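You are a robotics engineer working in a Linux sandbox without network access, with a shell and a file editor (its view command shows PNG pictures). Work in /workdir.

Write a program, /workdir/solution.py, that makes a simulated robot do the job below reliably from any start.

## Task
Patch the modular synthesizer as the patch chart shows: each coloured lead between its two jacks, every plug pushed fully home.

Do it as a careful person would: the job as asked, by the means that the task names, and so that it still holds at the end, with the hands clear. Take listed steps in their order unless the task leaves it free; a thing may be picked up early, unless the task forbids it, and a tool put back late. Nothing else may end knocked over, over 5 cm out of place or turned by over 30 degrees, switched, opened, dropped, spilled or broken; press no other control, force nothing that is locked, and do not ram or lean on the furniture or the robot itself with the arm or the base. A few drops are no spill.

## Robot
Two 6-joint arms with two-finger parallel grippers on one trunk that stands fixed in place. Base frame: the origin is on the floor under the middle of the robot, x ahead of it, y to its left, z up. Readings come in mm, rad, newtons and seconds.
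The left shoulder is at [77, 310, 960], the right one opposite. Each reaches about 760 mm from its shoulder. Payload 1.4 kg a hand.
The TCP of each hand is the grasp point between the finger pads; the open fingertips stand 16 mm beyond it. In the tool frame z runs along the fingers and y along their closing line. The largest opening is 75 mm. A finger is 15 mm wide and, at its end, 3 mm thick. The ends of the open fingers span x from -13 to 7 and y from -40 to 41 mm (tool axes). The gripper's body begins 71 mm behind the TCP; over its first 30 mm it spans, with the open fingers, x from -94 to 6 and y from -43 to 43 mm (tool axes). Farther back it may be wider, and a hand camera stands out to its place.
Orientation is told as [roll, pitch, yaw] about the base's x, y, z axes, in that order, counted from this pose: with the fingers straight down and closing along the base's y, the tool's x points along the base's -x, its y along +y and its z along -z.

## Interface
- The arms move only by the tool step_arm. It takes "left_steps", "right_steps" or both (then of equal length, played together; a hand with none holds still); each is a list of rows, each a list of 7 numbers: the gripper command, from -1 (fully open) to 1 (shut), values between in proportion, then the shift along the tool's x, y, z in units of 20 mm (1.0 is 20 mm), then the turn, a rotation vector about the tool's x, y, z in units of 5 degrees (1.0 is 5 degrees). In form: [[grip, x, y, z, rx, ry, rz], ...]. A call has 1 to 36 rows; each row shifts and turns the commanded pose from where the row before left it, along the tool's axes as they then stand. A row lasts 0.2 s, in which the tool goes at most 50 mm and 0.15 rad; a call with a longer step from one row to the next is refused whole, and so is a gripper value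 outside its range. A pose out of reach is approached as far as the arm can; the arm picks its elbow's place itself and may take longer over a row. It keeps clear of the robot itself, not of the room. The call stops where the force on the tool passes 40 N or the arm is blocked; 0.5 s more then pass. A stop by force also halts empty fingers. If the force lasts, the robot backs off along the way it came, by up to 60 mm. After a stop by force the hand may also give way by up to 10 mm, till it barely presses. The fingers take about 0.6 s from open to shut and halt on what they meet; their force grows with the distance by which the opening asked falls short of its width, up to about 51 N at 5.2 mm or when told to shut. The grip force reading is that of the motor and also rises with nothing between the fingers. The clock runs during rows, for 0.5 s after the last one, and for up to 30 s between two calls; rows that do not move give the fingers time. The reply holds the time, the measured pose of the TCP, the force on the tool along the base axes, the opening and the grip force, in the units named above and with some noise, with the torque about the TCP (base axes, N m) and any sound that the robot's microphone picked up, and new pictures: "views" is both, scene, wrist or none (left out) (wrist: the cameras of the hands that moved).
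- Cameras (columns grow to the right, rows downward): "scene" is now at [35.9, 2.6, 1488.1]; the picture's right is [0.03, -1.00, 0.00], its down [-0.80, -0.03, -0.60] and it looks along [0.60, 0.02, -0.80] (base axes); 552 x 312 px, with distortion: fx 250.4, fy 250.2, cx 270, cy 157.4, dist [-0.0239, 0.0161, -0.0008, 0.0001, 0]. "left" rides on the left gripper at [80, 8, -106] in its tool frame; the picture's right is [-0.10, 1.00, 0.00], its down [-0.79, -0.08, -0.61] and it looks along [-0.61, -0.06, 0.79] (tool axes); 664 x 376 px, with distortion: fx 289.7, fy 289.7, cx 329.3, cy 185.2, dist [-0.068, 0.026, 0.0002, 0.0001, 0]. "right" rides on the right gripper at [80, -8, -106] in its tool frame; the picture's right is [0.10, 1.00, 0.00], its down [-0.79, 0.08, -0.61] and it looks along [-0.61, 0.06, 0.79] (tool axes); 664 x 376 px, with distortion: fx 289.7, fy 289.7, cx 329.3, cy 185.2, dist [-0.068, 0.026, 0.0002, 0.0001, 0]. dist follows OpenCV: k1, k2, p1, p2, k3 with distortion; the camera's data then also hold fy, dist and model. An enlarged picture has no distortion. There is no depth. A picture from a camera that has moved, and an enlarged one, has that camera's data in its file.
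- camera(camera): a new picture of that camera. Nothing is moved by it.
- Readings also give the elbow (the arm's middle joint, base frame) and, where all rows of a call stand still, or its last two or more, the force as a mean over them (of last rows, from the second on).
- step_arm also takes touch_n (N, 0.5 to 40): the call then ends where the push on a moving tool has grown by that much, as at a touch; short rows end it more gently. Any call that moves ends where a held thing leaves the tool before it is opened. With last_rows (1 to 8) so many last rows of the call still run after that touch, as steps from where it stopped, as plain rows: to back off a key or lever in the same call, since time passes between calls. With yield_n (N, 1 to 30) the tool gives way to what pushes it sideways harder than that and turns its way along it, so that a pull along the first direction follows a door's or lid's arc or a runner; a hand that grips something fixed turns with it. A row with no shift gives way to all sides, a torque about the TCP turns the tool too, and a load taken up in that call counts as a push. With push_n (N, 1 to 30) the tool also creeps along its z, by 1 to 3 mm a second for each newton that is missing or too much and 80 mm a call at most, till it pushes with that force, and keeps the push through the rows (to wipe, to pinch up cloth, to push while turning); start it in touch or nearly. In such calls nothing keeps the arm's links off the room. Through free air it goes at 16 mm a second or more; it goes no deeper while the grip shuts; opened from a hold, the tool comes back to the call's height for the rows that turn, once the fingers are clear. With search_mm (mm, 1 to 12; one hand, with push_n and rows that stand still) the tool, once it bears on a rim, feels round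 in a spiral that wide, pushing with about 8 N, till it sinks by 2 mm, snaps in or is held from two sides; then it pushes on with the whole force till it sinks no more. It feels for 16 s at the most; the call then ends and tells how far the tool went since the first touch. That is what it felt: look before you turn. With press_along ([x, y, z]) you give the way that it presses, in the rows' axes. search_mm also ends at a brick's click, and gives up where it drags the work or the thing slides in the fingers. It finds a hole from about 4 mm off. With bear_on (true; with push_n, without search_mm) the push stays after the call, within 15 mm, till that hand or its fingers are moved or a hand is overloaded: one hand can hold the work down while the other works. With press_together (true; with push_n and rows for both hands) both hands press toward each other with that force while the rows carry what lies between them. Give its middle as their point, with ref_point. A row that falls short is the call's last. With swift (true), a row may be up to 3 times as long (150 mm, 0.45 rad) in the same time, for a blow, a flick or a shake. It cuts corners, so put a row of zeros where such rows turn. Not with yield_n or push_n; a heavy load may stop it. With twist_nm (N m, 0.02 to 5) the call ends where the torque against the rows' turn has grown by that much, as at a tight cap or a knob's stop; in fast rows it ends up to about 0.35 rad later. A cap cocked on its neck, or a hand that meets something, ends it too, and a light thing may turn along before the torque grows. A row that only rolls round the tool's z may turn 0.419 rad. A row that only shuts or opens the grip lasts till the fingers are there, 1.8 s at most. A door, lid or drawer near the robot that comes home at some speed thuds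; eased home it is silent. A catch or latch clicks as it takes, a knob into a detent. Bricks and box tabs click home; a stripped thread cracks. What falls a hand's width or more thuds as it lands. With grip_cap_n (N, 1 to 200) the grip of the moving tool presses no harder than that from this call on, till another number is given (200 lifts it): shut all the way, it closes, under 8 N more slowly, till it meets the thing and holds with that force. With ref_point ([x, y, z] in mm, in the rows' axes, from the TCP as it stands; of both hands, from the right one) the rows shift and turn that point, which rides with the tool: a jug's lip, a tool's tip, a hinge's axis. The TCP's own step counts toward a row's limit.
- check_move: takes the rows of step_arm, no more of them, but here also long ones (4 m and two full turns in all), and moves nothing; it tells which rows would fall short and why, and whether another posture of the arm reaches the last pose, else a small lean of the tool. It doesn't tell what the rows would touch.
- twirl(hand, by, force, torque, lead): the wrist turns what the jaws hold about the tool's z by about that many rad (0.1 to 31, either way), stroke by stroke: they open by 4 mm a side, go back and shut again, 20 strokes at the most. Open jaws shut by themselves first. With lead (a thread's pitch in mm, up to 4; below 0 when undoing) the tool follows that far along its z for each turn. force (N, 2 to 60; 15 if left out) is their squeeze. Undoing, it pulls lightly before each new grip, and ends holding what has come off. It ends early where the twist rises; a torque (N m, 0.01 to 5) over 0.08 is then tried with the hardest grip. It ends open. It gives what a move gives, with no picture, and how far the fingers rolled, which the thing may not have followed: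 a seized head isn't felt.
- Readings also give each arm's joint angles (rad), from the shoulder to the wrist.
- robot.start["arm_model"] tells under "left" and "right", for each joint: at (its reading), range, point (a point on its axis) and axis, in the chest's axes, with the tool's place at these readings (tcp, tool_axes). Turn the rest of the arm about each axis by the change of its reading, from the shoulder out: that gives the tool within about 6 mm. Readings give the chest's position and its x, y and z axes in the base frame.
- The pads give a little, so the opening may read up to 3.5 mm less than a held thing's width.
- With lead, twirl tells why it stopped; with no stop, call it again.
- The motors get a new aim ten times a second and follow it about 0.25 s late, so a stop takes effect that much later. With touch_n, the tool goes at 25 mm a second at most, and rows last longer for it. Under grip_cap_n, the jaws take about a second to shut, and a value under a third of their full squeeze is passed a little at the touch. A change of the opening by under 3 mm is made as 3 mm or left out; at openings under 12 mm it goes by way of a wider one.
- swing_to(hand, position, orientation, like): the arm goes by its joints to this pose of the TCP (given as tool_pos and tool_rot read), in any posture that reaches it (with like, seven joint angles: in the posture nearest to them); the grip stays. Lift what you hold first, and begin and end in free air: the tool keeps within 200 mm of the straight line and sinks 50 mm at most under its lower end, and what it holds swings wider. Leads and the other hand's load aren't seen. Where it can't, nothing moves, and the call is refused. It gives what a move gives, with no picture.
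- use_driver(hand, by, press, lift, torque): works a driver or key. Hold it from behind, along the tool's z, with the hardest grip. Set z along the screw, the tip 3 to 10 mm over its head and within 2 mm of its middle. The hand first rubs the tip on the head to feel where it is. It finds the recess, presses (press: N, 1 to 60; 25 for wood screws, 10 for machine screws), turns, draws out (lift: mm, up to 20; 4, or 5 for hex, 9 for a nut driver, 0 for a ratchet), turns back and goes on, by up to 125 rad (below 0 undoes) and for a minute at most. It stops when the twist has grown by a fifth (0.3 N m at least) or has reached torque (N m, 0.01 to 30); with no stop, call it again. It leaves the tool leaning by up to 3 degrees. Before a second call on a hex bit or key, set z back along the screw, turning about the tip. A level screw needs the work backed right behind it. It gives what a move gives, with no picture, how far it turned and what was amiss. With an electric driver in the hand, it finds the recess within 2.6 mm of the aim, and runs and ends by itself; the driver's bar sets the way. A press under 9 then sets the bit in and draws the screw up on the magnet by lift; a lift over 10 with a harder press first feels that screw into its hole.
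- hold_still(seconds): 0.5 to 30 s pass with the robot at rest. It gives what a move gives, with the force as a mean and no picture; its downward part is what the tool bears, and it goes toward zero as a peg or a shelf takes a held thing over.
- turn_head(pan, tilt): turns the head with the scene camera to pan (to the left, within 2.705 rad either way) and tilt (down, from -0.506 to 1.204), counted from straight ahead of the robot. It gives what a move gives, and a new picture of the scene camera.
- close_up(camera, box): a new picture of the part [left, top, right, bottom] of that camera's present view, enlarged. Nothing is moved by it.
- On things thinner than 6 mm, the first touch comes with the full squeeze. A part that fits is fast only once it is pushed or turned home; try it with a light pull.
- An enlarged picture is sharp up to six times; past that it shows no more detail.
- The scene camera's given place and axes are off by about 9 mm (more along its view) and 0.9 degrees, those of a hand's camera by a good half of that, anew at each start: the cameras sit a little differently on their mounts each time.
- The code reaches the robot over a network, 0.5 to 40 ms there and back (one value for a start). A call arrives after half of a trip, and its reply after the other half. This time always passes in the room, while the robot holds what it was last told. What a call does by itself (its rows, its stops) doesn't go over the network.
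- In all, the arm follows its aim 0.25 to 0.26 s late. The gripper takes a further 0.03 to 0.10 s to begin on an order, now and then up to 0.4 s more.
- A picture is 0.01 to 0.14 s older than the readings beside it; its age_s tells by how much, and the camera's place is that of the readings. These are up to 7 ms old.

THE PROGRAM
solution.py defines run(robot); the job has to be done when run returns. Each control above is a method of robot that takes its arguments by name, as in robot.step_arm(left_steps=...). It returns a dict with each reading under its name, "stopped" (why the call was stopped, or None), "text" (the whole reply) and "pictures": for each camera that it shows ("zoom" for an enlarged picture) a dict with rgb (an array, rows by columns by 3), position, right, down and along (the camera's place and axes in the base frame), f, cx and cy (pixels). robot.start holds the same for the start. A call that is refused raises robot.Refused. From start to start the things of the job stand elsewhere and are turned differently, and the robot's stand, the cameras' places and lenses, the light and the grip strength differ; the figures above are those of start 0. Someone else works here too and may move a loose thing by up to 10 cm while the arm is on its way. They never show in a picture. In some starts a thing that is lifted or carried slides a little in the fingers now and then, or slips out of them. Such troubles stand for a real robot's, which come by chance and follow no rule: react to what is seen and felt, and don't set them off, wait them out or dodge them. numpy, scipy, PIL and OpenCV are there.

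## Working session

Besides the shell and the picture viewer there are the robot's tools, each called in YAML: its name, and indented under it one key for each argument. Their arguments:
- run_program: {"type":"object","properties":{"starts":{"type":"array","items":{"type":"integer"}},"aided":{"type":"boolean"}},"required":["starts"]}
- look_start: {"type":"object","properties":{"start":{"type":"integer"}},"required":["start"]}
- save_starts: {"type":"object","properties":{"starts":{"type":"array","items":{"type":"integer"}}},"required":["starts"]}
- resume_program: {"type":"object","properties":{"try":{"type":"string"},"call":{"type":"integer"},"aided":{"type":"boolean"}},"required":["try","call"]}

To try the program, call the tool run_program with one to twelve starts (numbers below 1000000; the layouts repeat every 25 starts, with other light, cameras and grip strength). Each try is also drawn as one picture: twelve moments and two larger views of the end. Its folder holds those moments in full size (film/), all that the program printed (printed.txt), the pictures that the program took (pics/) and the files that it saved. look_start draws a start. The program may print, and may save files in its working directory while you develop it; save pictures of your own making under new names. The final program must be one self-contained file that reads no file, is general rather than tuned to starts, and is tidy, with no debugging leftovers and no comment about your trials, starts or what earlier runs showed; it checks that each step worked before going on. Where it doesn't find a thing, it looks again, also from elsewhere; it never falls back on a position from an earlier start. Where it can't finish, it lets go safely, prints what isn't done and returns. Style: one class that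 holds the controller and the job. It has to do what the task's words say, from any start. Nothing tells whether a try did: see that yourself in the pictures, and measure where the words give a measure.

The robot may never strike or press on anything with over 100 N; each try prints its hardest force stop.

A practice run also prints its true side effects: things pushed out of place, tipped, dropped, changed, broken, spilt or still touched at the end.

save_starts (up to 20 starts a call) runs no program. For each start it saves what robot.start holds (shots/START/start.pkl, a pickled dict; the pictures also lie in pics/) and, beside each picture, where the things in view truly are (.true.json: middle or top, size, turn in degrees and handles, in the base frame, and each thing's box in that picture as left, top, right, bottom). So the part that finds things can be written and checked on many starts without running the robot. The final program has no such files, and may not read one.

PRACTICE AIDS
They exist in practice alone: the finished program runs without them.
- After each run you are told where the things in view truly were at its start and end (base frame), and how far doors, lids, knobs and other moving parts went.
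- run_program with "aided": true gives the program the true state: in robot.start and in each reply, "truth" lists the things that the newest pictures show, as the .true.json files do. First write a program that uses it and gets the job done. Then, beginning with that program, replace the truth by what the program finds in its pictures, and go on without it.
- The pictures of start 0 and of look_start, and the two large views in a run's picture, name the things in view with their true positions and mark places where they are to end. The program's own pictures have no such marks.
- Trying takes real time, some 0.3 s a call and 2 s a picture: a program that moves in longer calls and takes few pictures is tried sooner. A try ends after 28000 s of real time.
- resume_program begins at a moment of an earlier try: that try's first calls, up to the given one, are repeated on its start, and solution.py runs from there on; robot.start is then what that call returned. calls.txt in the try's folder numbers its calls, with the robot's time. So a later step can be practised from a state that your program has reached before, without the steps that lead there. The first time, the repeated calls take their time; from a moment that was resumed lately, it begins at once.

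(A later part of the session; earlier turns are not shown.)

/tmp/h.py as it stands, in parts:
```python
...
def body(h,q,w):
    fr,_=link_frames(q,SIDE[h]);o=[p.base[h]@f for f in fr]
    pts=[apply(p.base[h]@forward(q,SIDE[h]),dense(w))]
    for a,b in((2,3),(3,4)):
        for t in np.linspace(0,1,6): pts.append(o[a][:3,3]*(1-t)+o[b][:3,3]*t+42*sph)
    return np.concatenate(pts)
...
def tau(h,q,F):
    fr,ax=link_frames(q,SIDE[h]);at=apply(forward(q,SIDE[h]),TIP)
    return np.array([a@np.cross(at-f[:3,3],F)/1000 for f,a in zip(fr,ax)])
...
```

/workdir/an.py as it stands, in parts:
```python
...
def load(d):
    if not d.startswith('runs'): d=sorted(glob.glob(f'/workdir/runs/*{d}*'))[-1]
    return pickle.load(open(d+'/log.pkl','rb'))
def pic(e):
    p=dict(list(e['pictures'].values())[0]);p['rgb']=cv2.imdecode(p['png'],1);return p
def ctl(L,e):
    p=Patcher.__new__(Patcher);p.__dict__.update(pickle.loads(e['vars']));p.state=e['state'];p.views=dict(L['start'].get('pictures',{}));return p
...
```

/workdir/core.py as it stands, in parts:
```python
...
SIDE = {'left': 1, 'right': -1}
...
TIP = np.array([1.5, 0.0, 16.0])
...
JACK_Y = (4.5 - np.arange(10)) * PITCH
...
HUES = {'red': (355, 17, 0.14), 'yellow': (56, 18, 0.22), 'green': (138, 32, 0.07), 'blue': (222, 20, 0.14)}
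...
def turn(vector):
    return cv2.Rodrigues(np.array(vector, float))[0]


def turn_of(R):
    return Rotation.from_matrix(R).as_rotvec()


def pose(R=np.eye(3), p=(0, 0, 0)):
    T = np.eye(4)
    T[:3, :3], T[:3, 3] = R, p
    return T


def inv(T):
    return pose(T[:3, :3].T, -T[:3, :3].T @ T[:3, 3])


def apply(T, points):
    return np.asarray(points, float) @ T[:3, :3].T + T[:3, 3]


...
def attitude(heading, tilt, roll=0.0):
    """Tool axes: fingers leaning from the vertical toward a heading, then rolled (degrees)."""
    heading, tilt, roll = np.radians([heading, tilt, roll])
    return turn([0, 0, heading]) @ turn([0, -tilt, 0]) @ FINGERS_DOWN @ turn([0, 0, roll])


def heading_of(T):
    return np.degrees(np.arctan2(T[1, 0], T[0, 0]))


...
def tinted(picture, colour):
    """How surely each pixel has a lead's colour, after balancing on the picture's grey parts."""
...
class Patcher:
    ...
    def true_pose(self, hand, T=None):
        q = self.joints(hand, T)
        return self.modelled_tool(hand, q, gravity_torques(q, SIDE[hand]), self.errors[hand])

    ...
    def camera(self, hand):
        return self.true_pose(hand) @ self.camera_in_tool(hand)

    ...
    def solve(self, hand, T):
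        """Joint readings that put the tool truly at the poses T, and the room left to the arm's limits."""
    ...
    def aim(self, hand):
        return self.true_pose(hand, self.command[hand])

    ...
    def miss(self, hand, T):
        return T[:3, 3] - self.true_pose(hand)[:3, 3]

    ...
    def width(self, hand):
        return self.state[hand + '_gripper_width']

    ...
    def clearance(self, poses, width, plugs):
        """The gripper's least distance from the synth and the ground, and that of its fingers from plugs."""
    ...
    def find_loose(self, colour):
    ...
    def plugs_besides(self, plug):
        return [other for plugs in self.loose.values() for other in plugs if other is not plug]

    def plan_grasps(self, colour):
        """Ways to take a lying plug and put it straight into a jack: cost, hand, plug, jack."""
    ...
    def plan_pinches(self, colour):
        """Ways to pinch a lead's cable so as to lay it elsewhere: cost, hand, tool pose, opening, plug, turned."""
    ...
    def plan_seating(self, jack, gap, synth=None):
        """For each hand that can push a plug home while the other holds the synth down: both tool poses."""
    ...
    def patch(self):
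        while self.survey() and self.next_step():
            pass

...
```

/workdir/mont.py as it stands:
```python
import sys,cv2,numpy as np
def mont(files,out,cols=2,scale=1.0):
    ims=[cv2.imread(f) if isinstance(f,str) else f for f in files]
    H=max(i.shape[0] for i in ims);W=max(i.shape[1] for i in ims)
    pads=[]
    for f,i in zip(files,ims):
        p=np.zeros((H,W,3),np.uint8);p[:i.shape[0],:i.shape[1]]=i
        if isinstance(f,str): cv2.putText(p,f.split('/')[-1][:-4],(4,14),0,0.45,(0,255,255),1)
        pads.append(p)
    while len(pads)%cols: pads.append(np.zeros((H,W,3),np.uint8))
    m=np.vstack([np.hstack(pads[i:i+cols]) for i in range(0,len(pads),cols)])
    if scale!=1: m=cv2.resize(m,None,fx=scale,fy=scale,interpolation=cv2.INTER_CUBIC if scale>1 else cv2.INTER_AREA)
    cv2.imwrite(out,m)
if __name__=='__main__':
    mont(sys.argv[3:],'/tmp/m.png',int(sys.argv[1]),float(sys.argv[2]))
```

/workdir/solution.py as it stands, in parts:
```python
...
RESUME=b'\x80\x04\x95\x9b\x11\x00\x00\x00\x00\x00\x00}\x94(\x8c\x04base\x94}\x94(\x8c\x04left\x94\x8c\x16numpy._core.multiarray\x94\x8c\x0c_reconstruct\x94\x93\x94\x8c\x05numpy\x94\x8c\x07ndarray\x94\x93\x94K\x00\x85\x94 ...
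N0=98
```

```bash
cd /workdir && cat > dev.py <<'E'

import pickle, time, traceback
SKIP=('robot','state','views','overview')
def dump(p): return pickle.dumps({k:v for k,v in p.__dict__.items() if k not in SKIP and not callable(v)})
class Stop(Exception): pass
class Logged:
    def __init__(s,robot): s._r=robot;s.start=robot.start;s.Refused=robot.Refused;s.log=[];s.p=None;s.tag='';s.truth=None
    def __getattr__(s,name):
        def f(**kw):
            v=dump(s.p)
            r=getattr(s._r,name)(**kw)
            st=r if 'left_tool_pos' in r else s.p.state
            e=dict(n=N0+len(s.log)+1,name=name,kw=kw,tag=s.tag,text=r['text'],stopped=r['stopped'],truth=r.get('truth'),state={k:v for k,v in st.items() if k not in('pictures','truth','arm_model')},vars=v)
            if r.get('pictures'):
                e['pictures']={c:{**{k:v for k,v in p.items() if k not in('rgb',)},'png':cv2.imencode('.png',p['rgb'])[1]} for c,p in r['pictures'].items()}
            if r.get('truth'): s.truth=r['truth']
            s.log.append(e)
            if name=='step_arm':
                for l in r['text'].split('\n'):
                    if not l.startswith(('left_','right_','chest','head','time','truth')) and l.strip(): print('    >',e['n'],l[:200])
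                if r['stopped']: print('    STOPPED',e['n'],r['stopped'])
            return r
        return f
def now(p): return f"[{N0+len(p.robot.log)} t{p.state['time']:.0f}]"
def things(p):
    t=p.robot.truth
    return [] if not t else t['things'] if isinstance(t,dict) else t
TS=[None]
def true_synth(p):
    for sy in things(p):
        if sy['name']=='modular synthesizer':
            R=turn([0,0,np.radians(sy['yaw']+90)]);S=pose(R,np.array(sy['centre'])+R@[-42,0,0]);S[2,3]=753;TS[0]=S
    return TS[0]
def true_near(p,c):
    S=true_synth(p)
    if S is None: return ''
    pl=[(apply(inv(S),a['centre']),a) for a in things(p) if a['name']=='patch plug']
    if not pl: return ''
    m,a=min(pl,key=lambda x:np.linalg.norm(x[0]-c))
    return f" TRUE {m.round(1)} hd{a['yaw']%180-90:.0f} tilt{a['tilt']} err {(c-m).round(1)}"
def fmt(p,T,S=None):
    D=inv(p.synth if S is None else S)@T;c=apply(D,[-11.5,0,0])
    return f"{c.round(1)} hd{heading_of(D):.0f} pitch{-np.degrees(np.arcsin(D[2,0])):.1f}"+true_near(p,c)
def tip(p,h):
    T=inv(p.synth)@p.true_pose(h);C=inv(p.synth)@p.aim(h)
    return f"{h[0]} tip{apply(T,TIP).round(1)} lag{(T[:3,3]-C[:3,3]).round(1)} w{p.width(h)}"
def hook(name,before=None,after=None):
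    f=getattr(Patcher,name)
    def g(p,*a,**k):
        old=p.robot.tag;p.robot.tag=name
        if before: before(p,*a,**k)
        t=time.process_time();r=f(p,*a,**k);p.robot.tag=old
        if after: after(p,r,*a,**k)
        return r
    setattr(Patcher,name,g)
LAST={}
def a_survey(p,r):
    S=true_synth(p)
    print(now(p),'SURVEY',r,'synth',(inv(p.board)@p.synth)[:2,3],round(heading_of(inv(p.board)@p.synth),1),'true',None if S is None else (S[:2,3],round(heading_of(S),1)))
    for j,g in p.gaps.items(): print('    jack',j,'gap',round(g,1),j in p.snapped,true_near(p,np.array([-g-11.5,JACK_Y[j],30])))
    for c,l in p.loose.items():
        for T in l:
            if c not in LAST or min(np.linalg.norm(T-U) for U in LAST[c]+[T*9])>4: print('    ',c,fmt(p,T))
        LAST[c]=l
def b_step(p):
    if STOP(p): raise Stop()
def a_held(p,r,h,c,H):
    if r is None: print(now(p),'  held None',p.width(h));return
    D=pose(attitude(0,30))@pose(p=-TIP)@r
    print(now(p),'  held foot',D[:3,3].round(1),'rot',np.degrees(turn_of(D[:3,:3])).round(1),'| in synth',fmt(p,p.true_pose(h)@r,LAST.get('S')));LAST['H']=r
def a_synth(p,r,h,g=None):
    if r is not None: LAST['S']=r;D=inv(p.synth)@r
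    print(now(p),'  synth by',h,None if r is None else (D[:3,3].round(1),np.degrees(turn_of(D[:3,:3])).round(1)))
def a_ease(p,r,targets,*a,**k):
    print(now(p),'   ease',' | '.join(tip(p,h)+f" miss{p.miss(h,T).round(1)}" for h,T in targets.items()))
def a_play(p,r,c,*a,**k):
    if p.robot.tag=='play' and LAST.get('in') in('seat','start_plug') and len(c[list(c)[0]])>6:
        h=list(c)[0];print(now(p),'   play',len(c[h]),r,' | '.join(tip(p,h) for h in c),'pin',apply(inv(LAST['S'])@p.true_pose(h)@LAST['H'],[14,0,0]).round(1) if LAST['in']=='start_plug' and 'H' in LAST else '')
def enter(n):
    def b(p,*a):
        LAST['in']=n;print(now(p),n.upper(),*[x if not isinstance(x,np.ndarray) else apply(inv(p.synth)@x,TIP).round(0).tolist()+np.degrees([np.arctan2(-x[0,1],x[1,1]),np.arccos(-x[2,2])]).round(0).tolist() for x in a])
    return b
for n in ('lay_lead','take_plug','start_plug','seat','put_down'): hook(n,enter(n),lambda p,r,*a:print(now(p),' ->',r))
hook('survey',None,a_survey);hook('next_step',b_step)
hook('sight_plug',None,lambda p,r,h,c,g:print(now(p),'  plug',None if r is None else fmt(p,r)+f' guess off {(r-g)[:3,3].round(1)}'))
hook('sight_held',None,a_held);hook('sight_synth',None,a_synth);hook('ease',None,a_ease);hook('play',None,a_play)
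hook('jaws',None,lambda p,r,h,w,**k:print(now(p),'   jaws',w,tip(p,h)))
hook('find_fingertips',None,lambda p,r,h:print(now(p),'fingertips',h,r))
hook('measure_arms',None,lambda p,r:print(now(p),'ARMS',r,p.chart,p.synth[:3,3],[np.degrees(p.errors[h][:6]) for h in SIDE]))
def STOP(p): return False
def job(p):
    if RESUME is None: p.run()
    else: p.patch()
def run(robot):
    np.set_printoptions(suppress=True,linewidth=200,precision=2)
    r=Logged(robot)
    if RESUME is None: p=r.p=Patcher(r)
    else:
        p=Patcher.__new__(Patcher);p.__dict__.update(pickle.loads(RESUME));p.robot=r;p.state=robot.start
        r.p=p;p.views={c:r.camera(camera=c)['pictures'][c] for c in ('scene','left','right')}
    try: job(p)
    except Stop: print('stopped early')
    except Exception: traceback.print_exc(file=__import__('sys').stdout)
    finally:
        pickle.dump(dict(start=robot.start,log=r.log,vars=dump(p)),open('log.pkl','wb'))
E
cat > mk.py <<'E'
import sys,pickle,glob
# python3 mk.py exp.py [run call]   (exp.py may be -)
core=open('part1.py').read()+open('part2.py').read();open('core.py','w').write(core)
src=core+open('dev.py').read()+(open(sys.argv[1]).read() if sys.argv[1]!='-' else '')
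if len(sys.argv)>2:
    d=sorted(glob.glob(f'runs/*{sys.argv[2]}*'))[-1];L=pickle.load(open(d+'/log.pkl','rb'));n=int(sys.argv[3])
    nxt=[e for e in L['log'] if e['n']==n+1]
    src+='\nRESUME=%r\nN0=%d\n'%((nxt[0] if nxt else L)['vars'],n)
else: src+='\nRESUME=None\nN0=0\n'
open('solution.py','w').write(src)
E
python3 mk.py - && cat > /tmp/plan.py <<'E'
exec(open('/workdir/an.py').read())
for d in sorted(glob.glob('runs/007*')):
    L=load(d);e=[e for e in L['log'] if e['n']==6][0]
    p=ctl(L,e);p.board=p.synth;p.chart={'red': [0, 5], 'yellow': [1, 2], 'green': [4, 7], 'blue': [6, 8]};p.gaps={};p.overview=pic(e)
    t=time.time();p.loose={c:p.find_loose(c) for c in HUES};print(d,p.synth[:3,3],time.time()-t)
    for k in range(4):
        t=time.time();plans=[(pl[0],c,*pl[1:]) for c in HUES if p.loose[c] for pl in p.plan_pinches(c)]
        if not plans: print('none');break
        cost,c,h,T,w,plug,tu=min(plans,key=lambda a:a[0])
        print('  ',round(cost,1),c,h,apply(inv(p.synth)@T,TIP).round(0),np.degrees([np.arctan2(-T[0,1],T[1,1]),np.arccos(-T[2,2])]).round(),w,tu,'slack',p.solve(h,T)[1].round(2),np.round(p.clearance(T[None],w,p.plugs_besides(None))).ravel(),round(time.time()-t,2),len(p.plan_grasps(c)))
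        p.loose[c]=[]
        m=tinted(p.overview,c)>.2;m=cv2.dilate(m.astype(np.uint8),np.ones((3,3)))>0;p.overview['rgb'][m]=128;del p.overview['hsv']
    for j in range(10): print(j,list(p.plan_seating(j,6)),end=' ')
    print()
E
python3 /tmp/plan.py
```

```text
runs/007_start1 [472.89   8.23 755.24] 0.5063390731811523
   2.6 green right [ 214. -156.   -2.] [30. 42.] 42 False slack 0.22 [27. 16.] 2.65 0
   2.8 yellow left [212. 157.  -2.] [-36.  45.] 42 False slack 0.22 [31. 16.] 2.09 0
   6.7 blue right [202. -65.  -1.] [54. 48.] 54 False slack 0.06 [13. 14.] 1.45 0
   7.5 red left [202.  66.  -1.] [-54.  48.] 54 False slack 0.04 [10. 15.] 0.62 0
0 ['left'] 1 ['left', 'right'] 2 ['left', 'right'] 3 ['left', 'right'] 4 ['left', 'right'] 5 ['left', 'right'] 6 ['left', 'right'] 7 ['left', 'right'] 8 ['left', 'right'] 9 ['right'] 
runs/007_start10 [437.58  26.72 765.86] 0.563166618347168
   1.9 yellow left [212. 157.  -2.] [-30.  33.] 42 False slack 0.22 [25. 16.] 3.55 0
   2.1 green right [ 212. -156.   -2.] [30. 36.] 42 False slack 0.26 [27. 16.] 2.85 0
   3.8 red left [202.  66.  -2.] [-60.  42.] 54 False slack 0.16 [25. 12.] 1.91 0
   5.2 blue right [213. -66.  -2.] [54. 45.] 54 False slack 0.12 [17.  7.] 1.03 0
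0 ['left'] 1 ['left', 'right'] 2 ['left', 'right'] 3 ['left', 'right'] 4 ['left', 'right'] 5 ['left', 'right'] 6 ['left', 'right'] 7 ['left', 'right'] 8 ['left', 'right'] 9 ['right'] 
runs/007_start15 [464.9   34.27 742.3 ] 0.51898193359375
   2.3 yellow left [212. 157.  -2.] [-30.  39.] 42 False slack 0.22 [26. 16.] 2.85 0
   2.8 green right [ 212. -156.   -2.] [30. 39.] 32 False slack 0.08 [26. 17.] 2.17 0
   5.8 red left [192.  66.  -2.] [-60.  45.] 54 False slack 0.1 [17. 22.] 1.52 0
   7.4 blue right [203. -66.  -1.] [54. 48.] 54 False slack 0.03 [12. 15.] 0.74 0
0 ['left'] 1 ['left', 'right'] 2 ['left', 'right'] 3 ['left', 'right'] 4 ['left', 'right'] 5 ['left', 'right'] 6 ['left', 'right'] 7 ['left', 'right'] 8 ['left', 'right'] 9 ['right'] 
runs/007_start21 [ 454.69 -107.75  765.09] 0.48253297805786133
   2.2 green right [ 213. -157.   -2.] [30. 36.] 42 False slack 0.19 [25. 17.] 3.04 0
   2.8 yellow left [211. 156.  -2.] [-30.  45.] 32 False slack 0.24 [24. 17.] 2.36 0
   5.2 blue right [222. -66.  -2.] [54. 45.] 54 False slack 0.06 [21.  5.] 1.46 0
   8.6 red right [223.  24.  -1.] [54. 48.] 54 False slack 0.06 [13.  6.] 0.83 0
0 ['left'] 1 ['left', 'right'] 2 ['left', 'right'] 3 ['left', 'right'] 4 ['left', 'right'] 5 ['left', 'right'] 6 ['left', 'right'] 7 ['left', 'right'] 8 [] 9 [] 
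runs/007_start23 [441.95  -8.98 750.28] 0.36889100074768066
   2.1 yellow left [213. 156.  -2.] [-30.  36.] 42 False slack 0.27 [28. 16.] 3.3 0
   2.1 green right [ 214. -156.   -2.] [30. 36.] 42 False slack 0.24 [25. 16.] 2.53 0
   5.0 red left [212.  65.  -2.] [-54.  45.] 54 False slack 0.15 [17.  6.] 1.95 0
   5.1 blue right [222. -66.  -2.] [54. 45.] 54 False slack 0.07 [21.  6.] 0.93 0
0 ['left'] 1 ['left', 'right'] 2 ['left', 'right'] 3 ['left', 'right'] 4 ['left', 'right'] 5 ['left', 'right'] 6 ['left', 'right'] 7 ['left', 'right'] 8 ['left', 'right'] 9 ['right'] 
runs/007_start6 [444.94  91.   753.2 ] 0.7104654312133789
   2.0 yellow left [211. 156.  -2.] [-30.  36.] 42 False slack 0.33 [26. 16.] 3.37 0
   2.6 green right [ 213. -156.   -2.] [30. 39.] 32 False slack 0.12 [26. 16.] 2.75 0
   3.9 red left [201.  66.  -2.] [-60.  42.] 54 False slack 0.18 [24. 12.] 1.63 0
   6.8 blue right [201. -66.  -1.] [54. 48.] 54 False slack 0.05 [13. 14.] 1.01 0
0 [] 1 ['left', 'right'] 2 ['left', 'right'] 3 ['left', 'right'] 4 ['left', 'right'] 5 ['left', 'right'] 6 ['left', 'right'] 7 ['left', 'right'] 8 ['left', 'right'] 9 ['right'] 
```

```bash
cd /workdir && cat >> /tmp/h.py <<'E'
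E
sed -i 's/^for yj in .*/for yj in ():/' /tmp/h.py && cat >> /tmp/h.py <<'E'
for yj,X in ((-235,470),(-235,450),(-100,450),(100,450)):
  Tp=pose(attitude(0,55),np.array([X-19,yj,783.]))@pose(p=-TIP);qp,ok=p.solve('right',Tp);tp=tau('right',qp,[34,0,0])
  A=cKDTree(body('right',qp,12));Ac=cKDTree(body('right',qp+tp/K,12))
  print(yj,X)
  for off,hd,t in ((60,85,38),(60,82,42),(60,80,45),(75,80,45),(75,70,45),(90,80,45),(90,70,45),(110,70,45),(130,70,45)):
        T=pose(attitude(-hd,t),np.array([X+24,yj+off,823.]))@pose(p=-TIP);q,ok=p.solve('left',T)
        th=tau('left',q,[-12,0,-24])
        print('  ',off,hd,t,'slack',ok.round(2),'clear',A.query(body('left',q,0))[0].min().round(),Ac.query(body('left',q+th/K,0))[0].min().round(),th,q)
E
python3 /tmp/h.py
```

```text
-235 470
   60 85 38 slack -0.27 clear 21.0 69.0 [ 5.52 15.61 10.15  4.32 -0.62  0.55] [ 0.75  1.29  0.43  0.89  1.15 -0.62]
   60 82 42 slack -0.09 clear 26.0 72.0 [ 5.66 16.01 10.51  4.65 -0.61  0.55] [ 0.74  1.31  0.43  0.8   1.13 -0.55]
   60 80 45 slack 0.05 clear 27.0 85.0 [ 5.7  16.11 11.03  4.88 -0.62  0.54] [ 0.74  1.2   0.65  0.61  1.12 -0.5 ]
   75 80 45 slack 0.14 clear 38.0 100.0 [ 5.52 15.86 11.16  4.88 -0.56  0.54] [ 0.72  1.13  0.8   0.55  1.11 -0.52]
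   75 70 45 slack 0.27 clear 33.0 106.0 [ 5.52 15.87 11.53  5.15 -0.91  0.52] [ 0.74  1.05  0.97  0.4   1.24 -0.35]
   90 80 45 slack 0.23 clear 48.0 115.0 [ 5.34 15.62 11.24  4.88 -0.5   0.54] [ 0.7   1.07  0.92  0.5   1.1  -0.54]
   90 70 45 slack 0.37 clear 44.0 121.0 [ 5.34 15.63 11.58  5.16 -0.85  0.52] [ 0.72  1.    1.06  0.36  1.23 -0.37]
   110 70 45 slack 0.49 clear 59.0 140.0 [ 5.1  15.31 11.64  5.17 -0.77  0.52] [ 0.7   0.94  1.18  0.31  1.21 -0.39]
   130 70 45 slack 0.61 clear 74.0 160.0 [ 4.86 15.01 11.67  5.17 -0.68  0.52] [ 0.67  0.89  1.27  0.28  1.19 -0.41]
-235 450
   60 85 38 slack -0.12 clear 23.0 57.0 [ 5.63 15.59 10.13  4.31 -0.69  0.55] [ 0.78  1.29  0.43  0.89  1.16 -0.59]
   60 82 42 slack 0.06 clear 26.0 70.0 [ 5.7  15.77 10.79  4.65 -0.68  0.55] [ 0.77  1.18  0.68  0.67  1.15 -0.53]
   60 80 45 slack 0.2 clear 27.0 85.0 [ 5.7  15.77 11.2   4.88 -0.69  0.54] [ 0.76  1.09  0.88  0.49  1.14 -0.48]
   75 80 45 slack 0.29 clear 38.0 101.0 [ 5.52 15.51 11.27  4.88 -0.63  0.54] [ 0.74  1.03  0.99  0.45  1.13 -0.5 ]
   75 70 45 slack 0.42 clear 33.0 106.0 [ 5.52 15.52 11.55  5.13 -0.98  0.52] [ 0.77  0.97  1.11  0.32  1.26 -0.33]
   90 80 45 slack 0.39 clear 48.0 116.0 [ 5.34 15.27 11.31  4.88 -0.57  0.54] [ 0.72  0.98  1.08  0.41  1.11 -0.51]
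   90 70 45 slack 0.52 clear 44.0 121.0 [ 5.34 15.27 11.59  5.15 -0.92  0.52] [ 0.75  0.93  1.2   0.29  1.24 -0.35]
   110 70 45 slack 0.65 clear 59.0 140.0 [ 5.1  14.95 11.62  5.16 -0.84  0.52] [ 0.72  0.87  1.3   0.25  1.22 -0.37]
   130 70 45 slack 0.77 clear 74.0 160.0 [ 4.86 14.64 11.65  5.17 -0.76  0.52] [ 0.69  0.82  1.39  0.22  1.2  -0.39]
-100 450
   60 85 38 slack 0.65 clear 24.0 39.0 [ 4.08 13.67 10.84  4.29 -0.11  0.55] [ 0.58  0.82  1.3   0.57  1.06 -0.79]
   60 82 42 slack 0.82 clear 26.0 54.0 [ 4.08 13.66 11.16  4.59 -0.05  0.55] [ 0.56  0.77  1.43  0.41  1.03 -0.72]
   60 80 45 slack 0.94 clear 27.0 64.0 [ 4.08 13.66 11.37  4.8  -0.04  0.54] [ 0.55  0.74  1.52  0.3   1.01 -0.67]
   75 80 45 slack 0.92 clear 38.0 75.0 [ 3.9  13.45 11.36  4.77  0.06  0.54] [ 0.53  0.72  1.56  0.3   1.   -0.7 ]
   75 70 45 slack 1.04 clear 33.0 82.0 [ 3.9  13.47 11.69  5.15 -0.34  0.52] [ 0.55  0.66  1.67  0.15  1.12 -0.51]
   90 80 45 slack 0.91 clear 48.0 81.0 [ 3.72 13.24 11.34  4.74  0.15  0.54] [ 0.5   0.69  1.6   0.3   0.98 -0.73]
   90 70 45 slack 1.02 clear 44.0 92.0 [ 3.72 13.27 11.69  5.14 -0.25  0.52] [ 0.52  0.64  1.71  0.14  1.1  -0.54]
   110 70 45 slack 1.0 clear 59.0 99.0 [ 3.48 13.   11.67  5.11 -0.11  0.52] [ 0.48  0.61  1.75  0.14  1.07 -0.57]
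   130 70 45 slack 0.97 clear 74.0 109.0 [ 3.24 12.75 11.66  5.08  0.03  0.52] [ 0.44  0.58  1.79  0.15  1.05 -0.61]
100 450
   60 85 38 slack 0.75 clear 24.0 28.0 [ 1.68 11.48 10.42  3.67  1.26  0.55] [ 0.16  0.61  1.65  0.7   0.93 -1.26]
   60 82 42 slack 0.8 clear 26.0 38.0 [ 1.68 11.44 10.57  3.81  1.48  0.55] [ 0.13  0.58  1.72  0.6   0.87 -1.21]
   60 80 45 slack 0.75 clear 27.0 45.0 [ 1.68 11.4  10.66  3.91  1.61  0.54] [ 0.11  0.57  1.77  0.53  0.83 -1.17]
   75 80 45 slack 0.74 clear 38.0 54.0 [ 1.5  11.29 10.54  3.79  1.76  0.54] [ 0.08  0.57  1.77  0.56  0.82 -1.22]
   75 70 45 slack 0.8 clear 33.0 66.0 [ 1.5  11.32 11.13  4.42  1.34  0.52] [ 0.09  0.49  1.91  0.34  0.88 -0.98]
   90 80 45 slack 0.73 clear 48.0 63.0 [ 1.32 11.19 10.42  3.66  1.91  0.54] [ 0.04  0.57  1.76  0.6   0.81 -1.27]
   90 70 45 slack 0.79 clear 44.0 74.0 [ 1.32 11.21 11.02  4.31  1.5   0.52] [ 0.05  0.49  1.91  0.37  0.86 -1.03]
   110 70 45 slack 0.77 clear 59.0 83.0 [ 1.08 11.09 10.86  4.14  1.71  0.52] [-0.    0.5   1.89  0.43  0.84 -1.1 ]
   130 70 45 slack 0.75 clear 74.0 94.0 [ 0.84 10.99 10.68  3.95  1.92  0.52] [-0.05  0.51  1.87  0.48  0.83 -1.16]
```

```bash
cd /workdir && ls && wc -l part1.py part2.py dev.py
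```

```text
an.py
core.py
dev.py
lib.py
mk.py
mont.py
old
part1.py
part2.py
pics
reach.py
runs
sh.py
shots
solution.py
start0
v2.py
  474 part1.py
  637 part2.py
  105 dev.py
 1216 total
```

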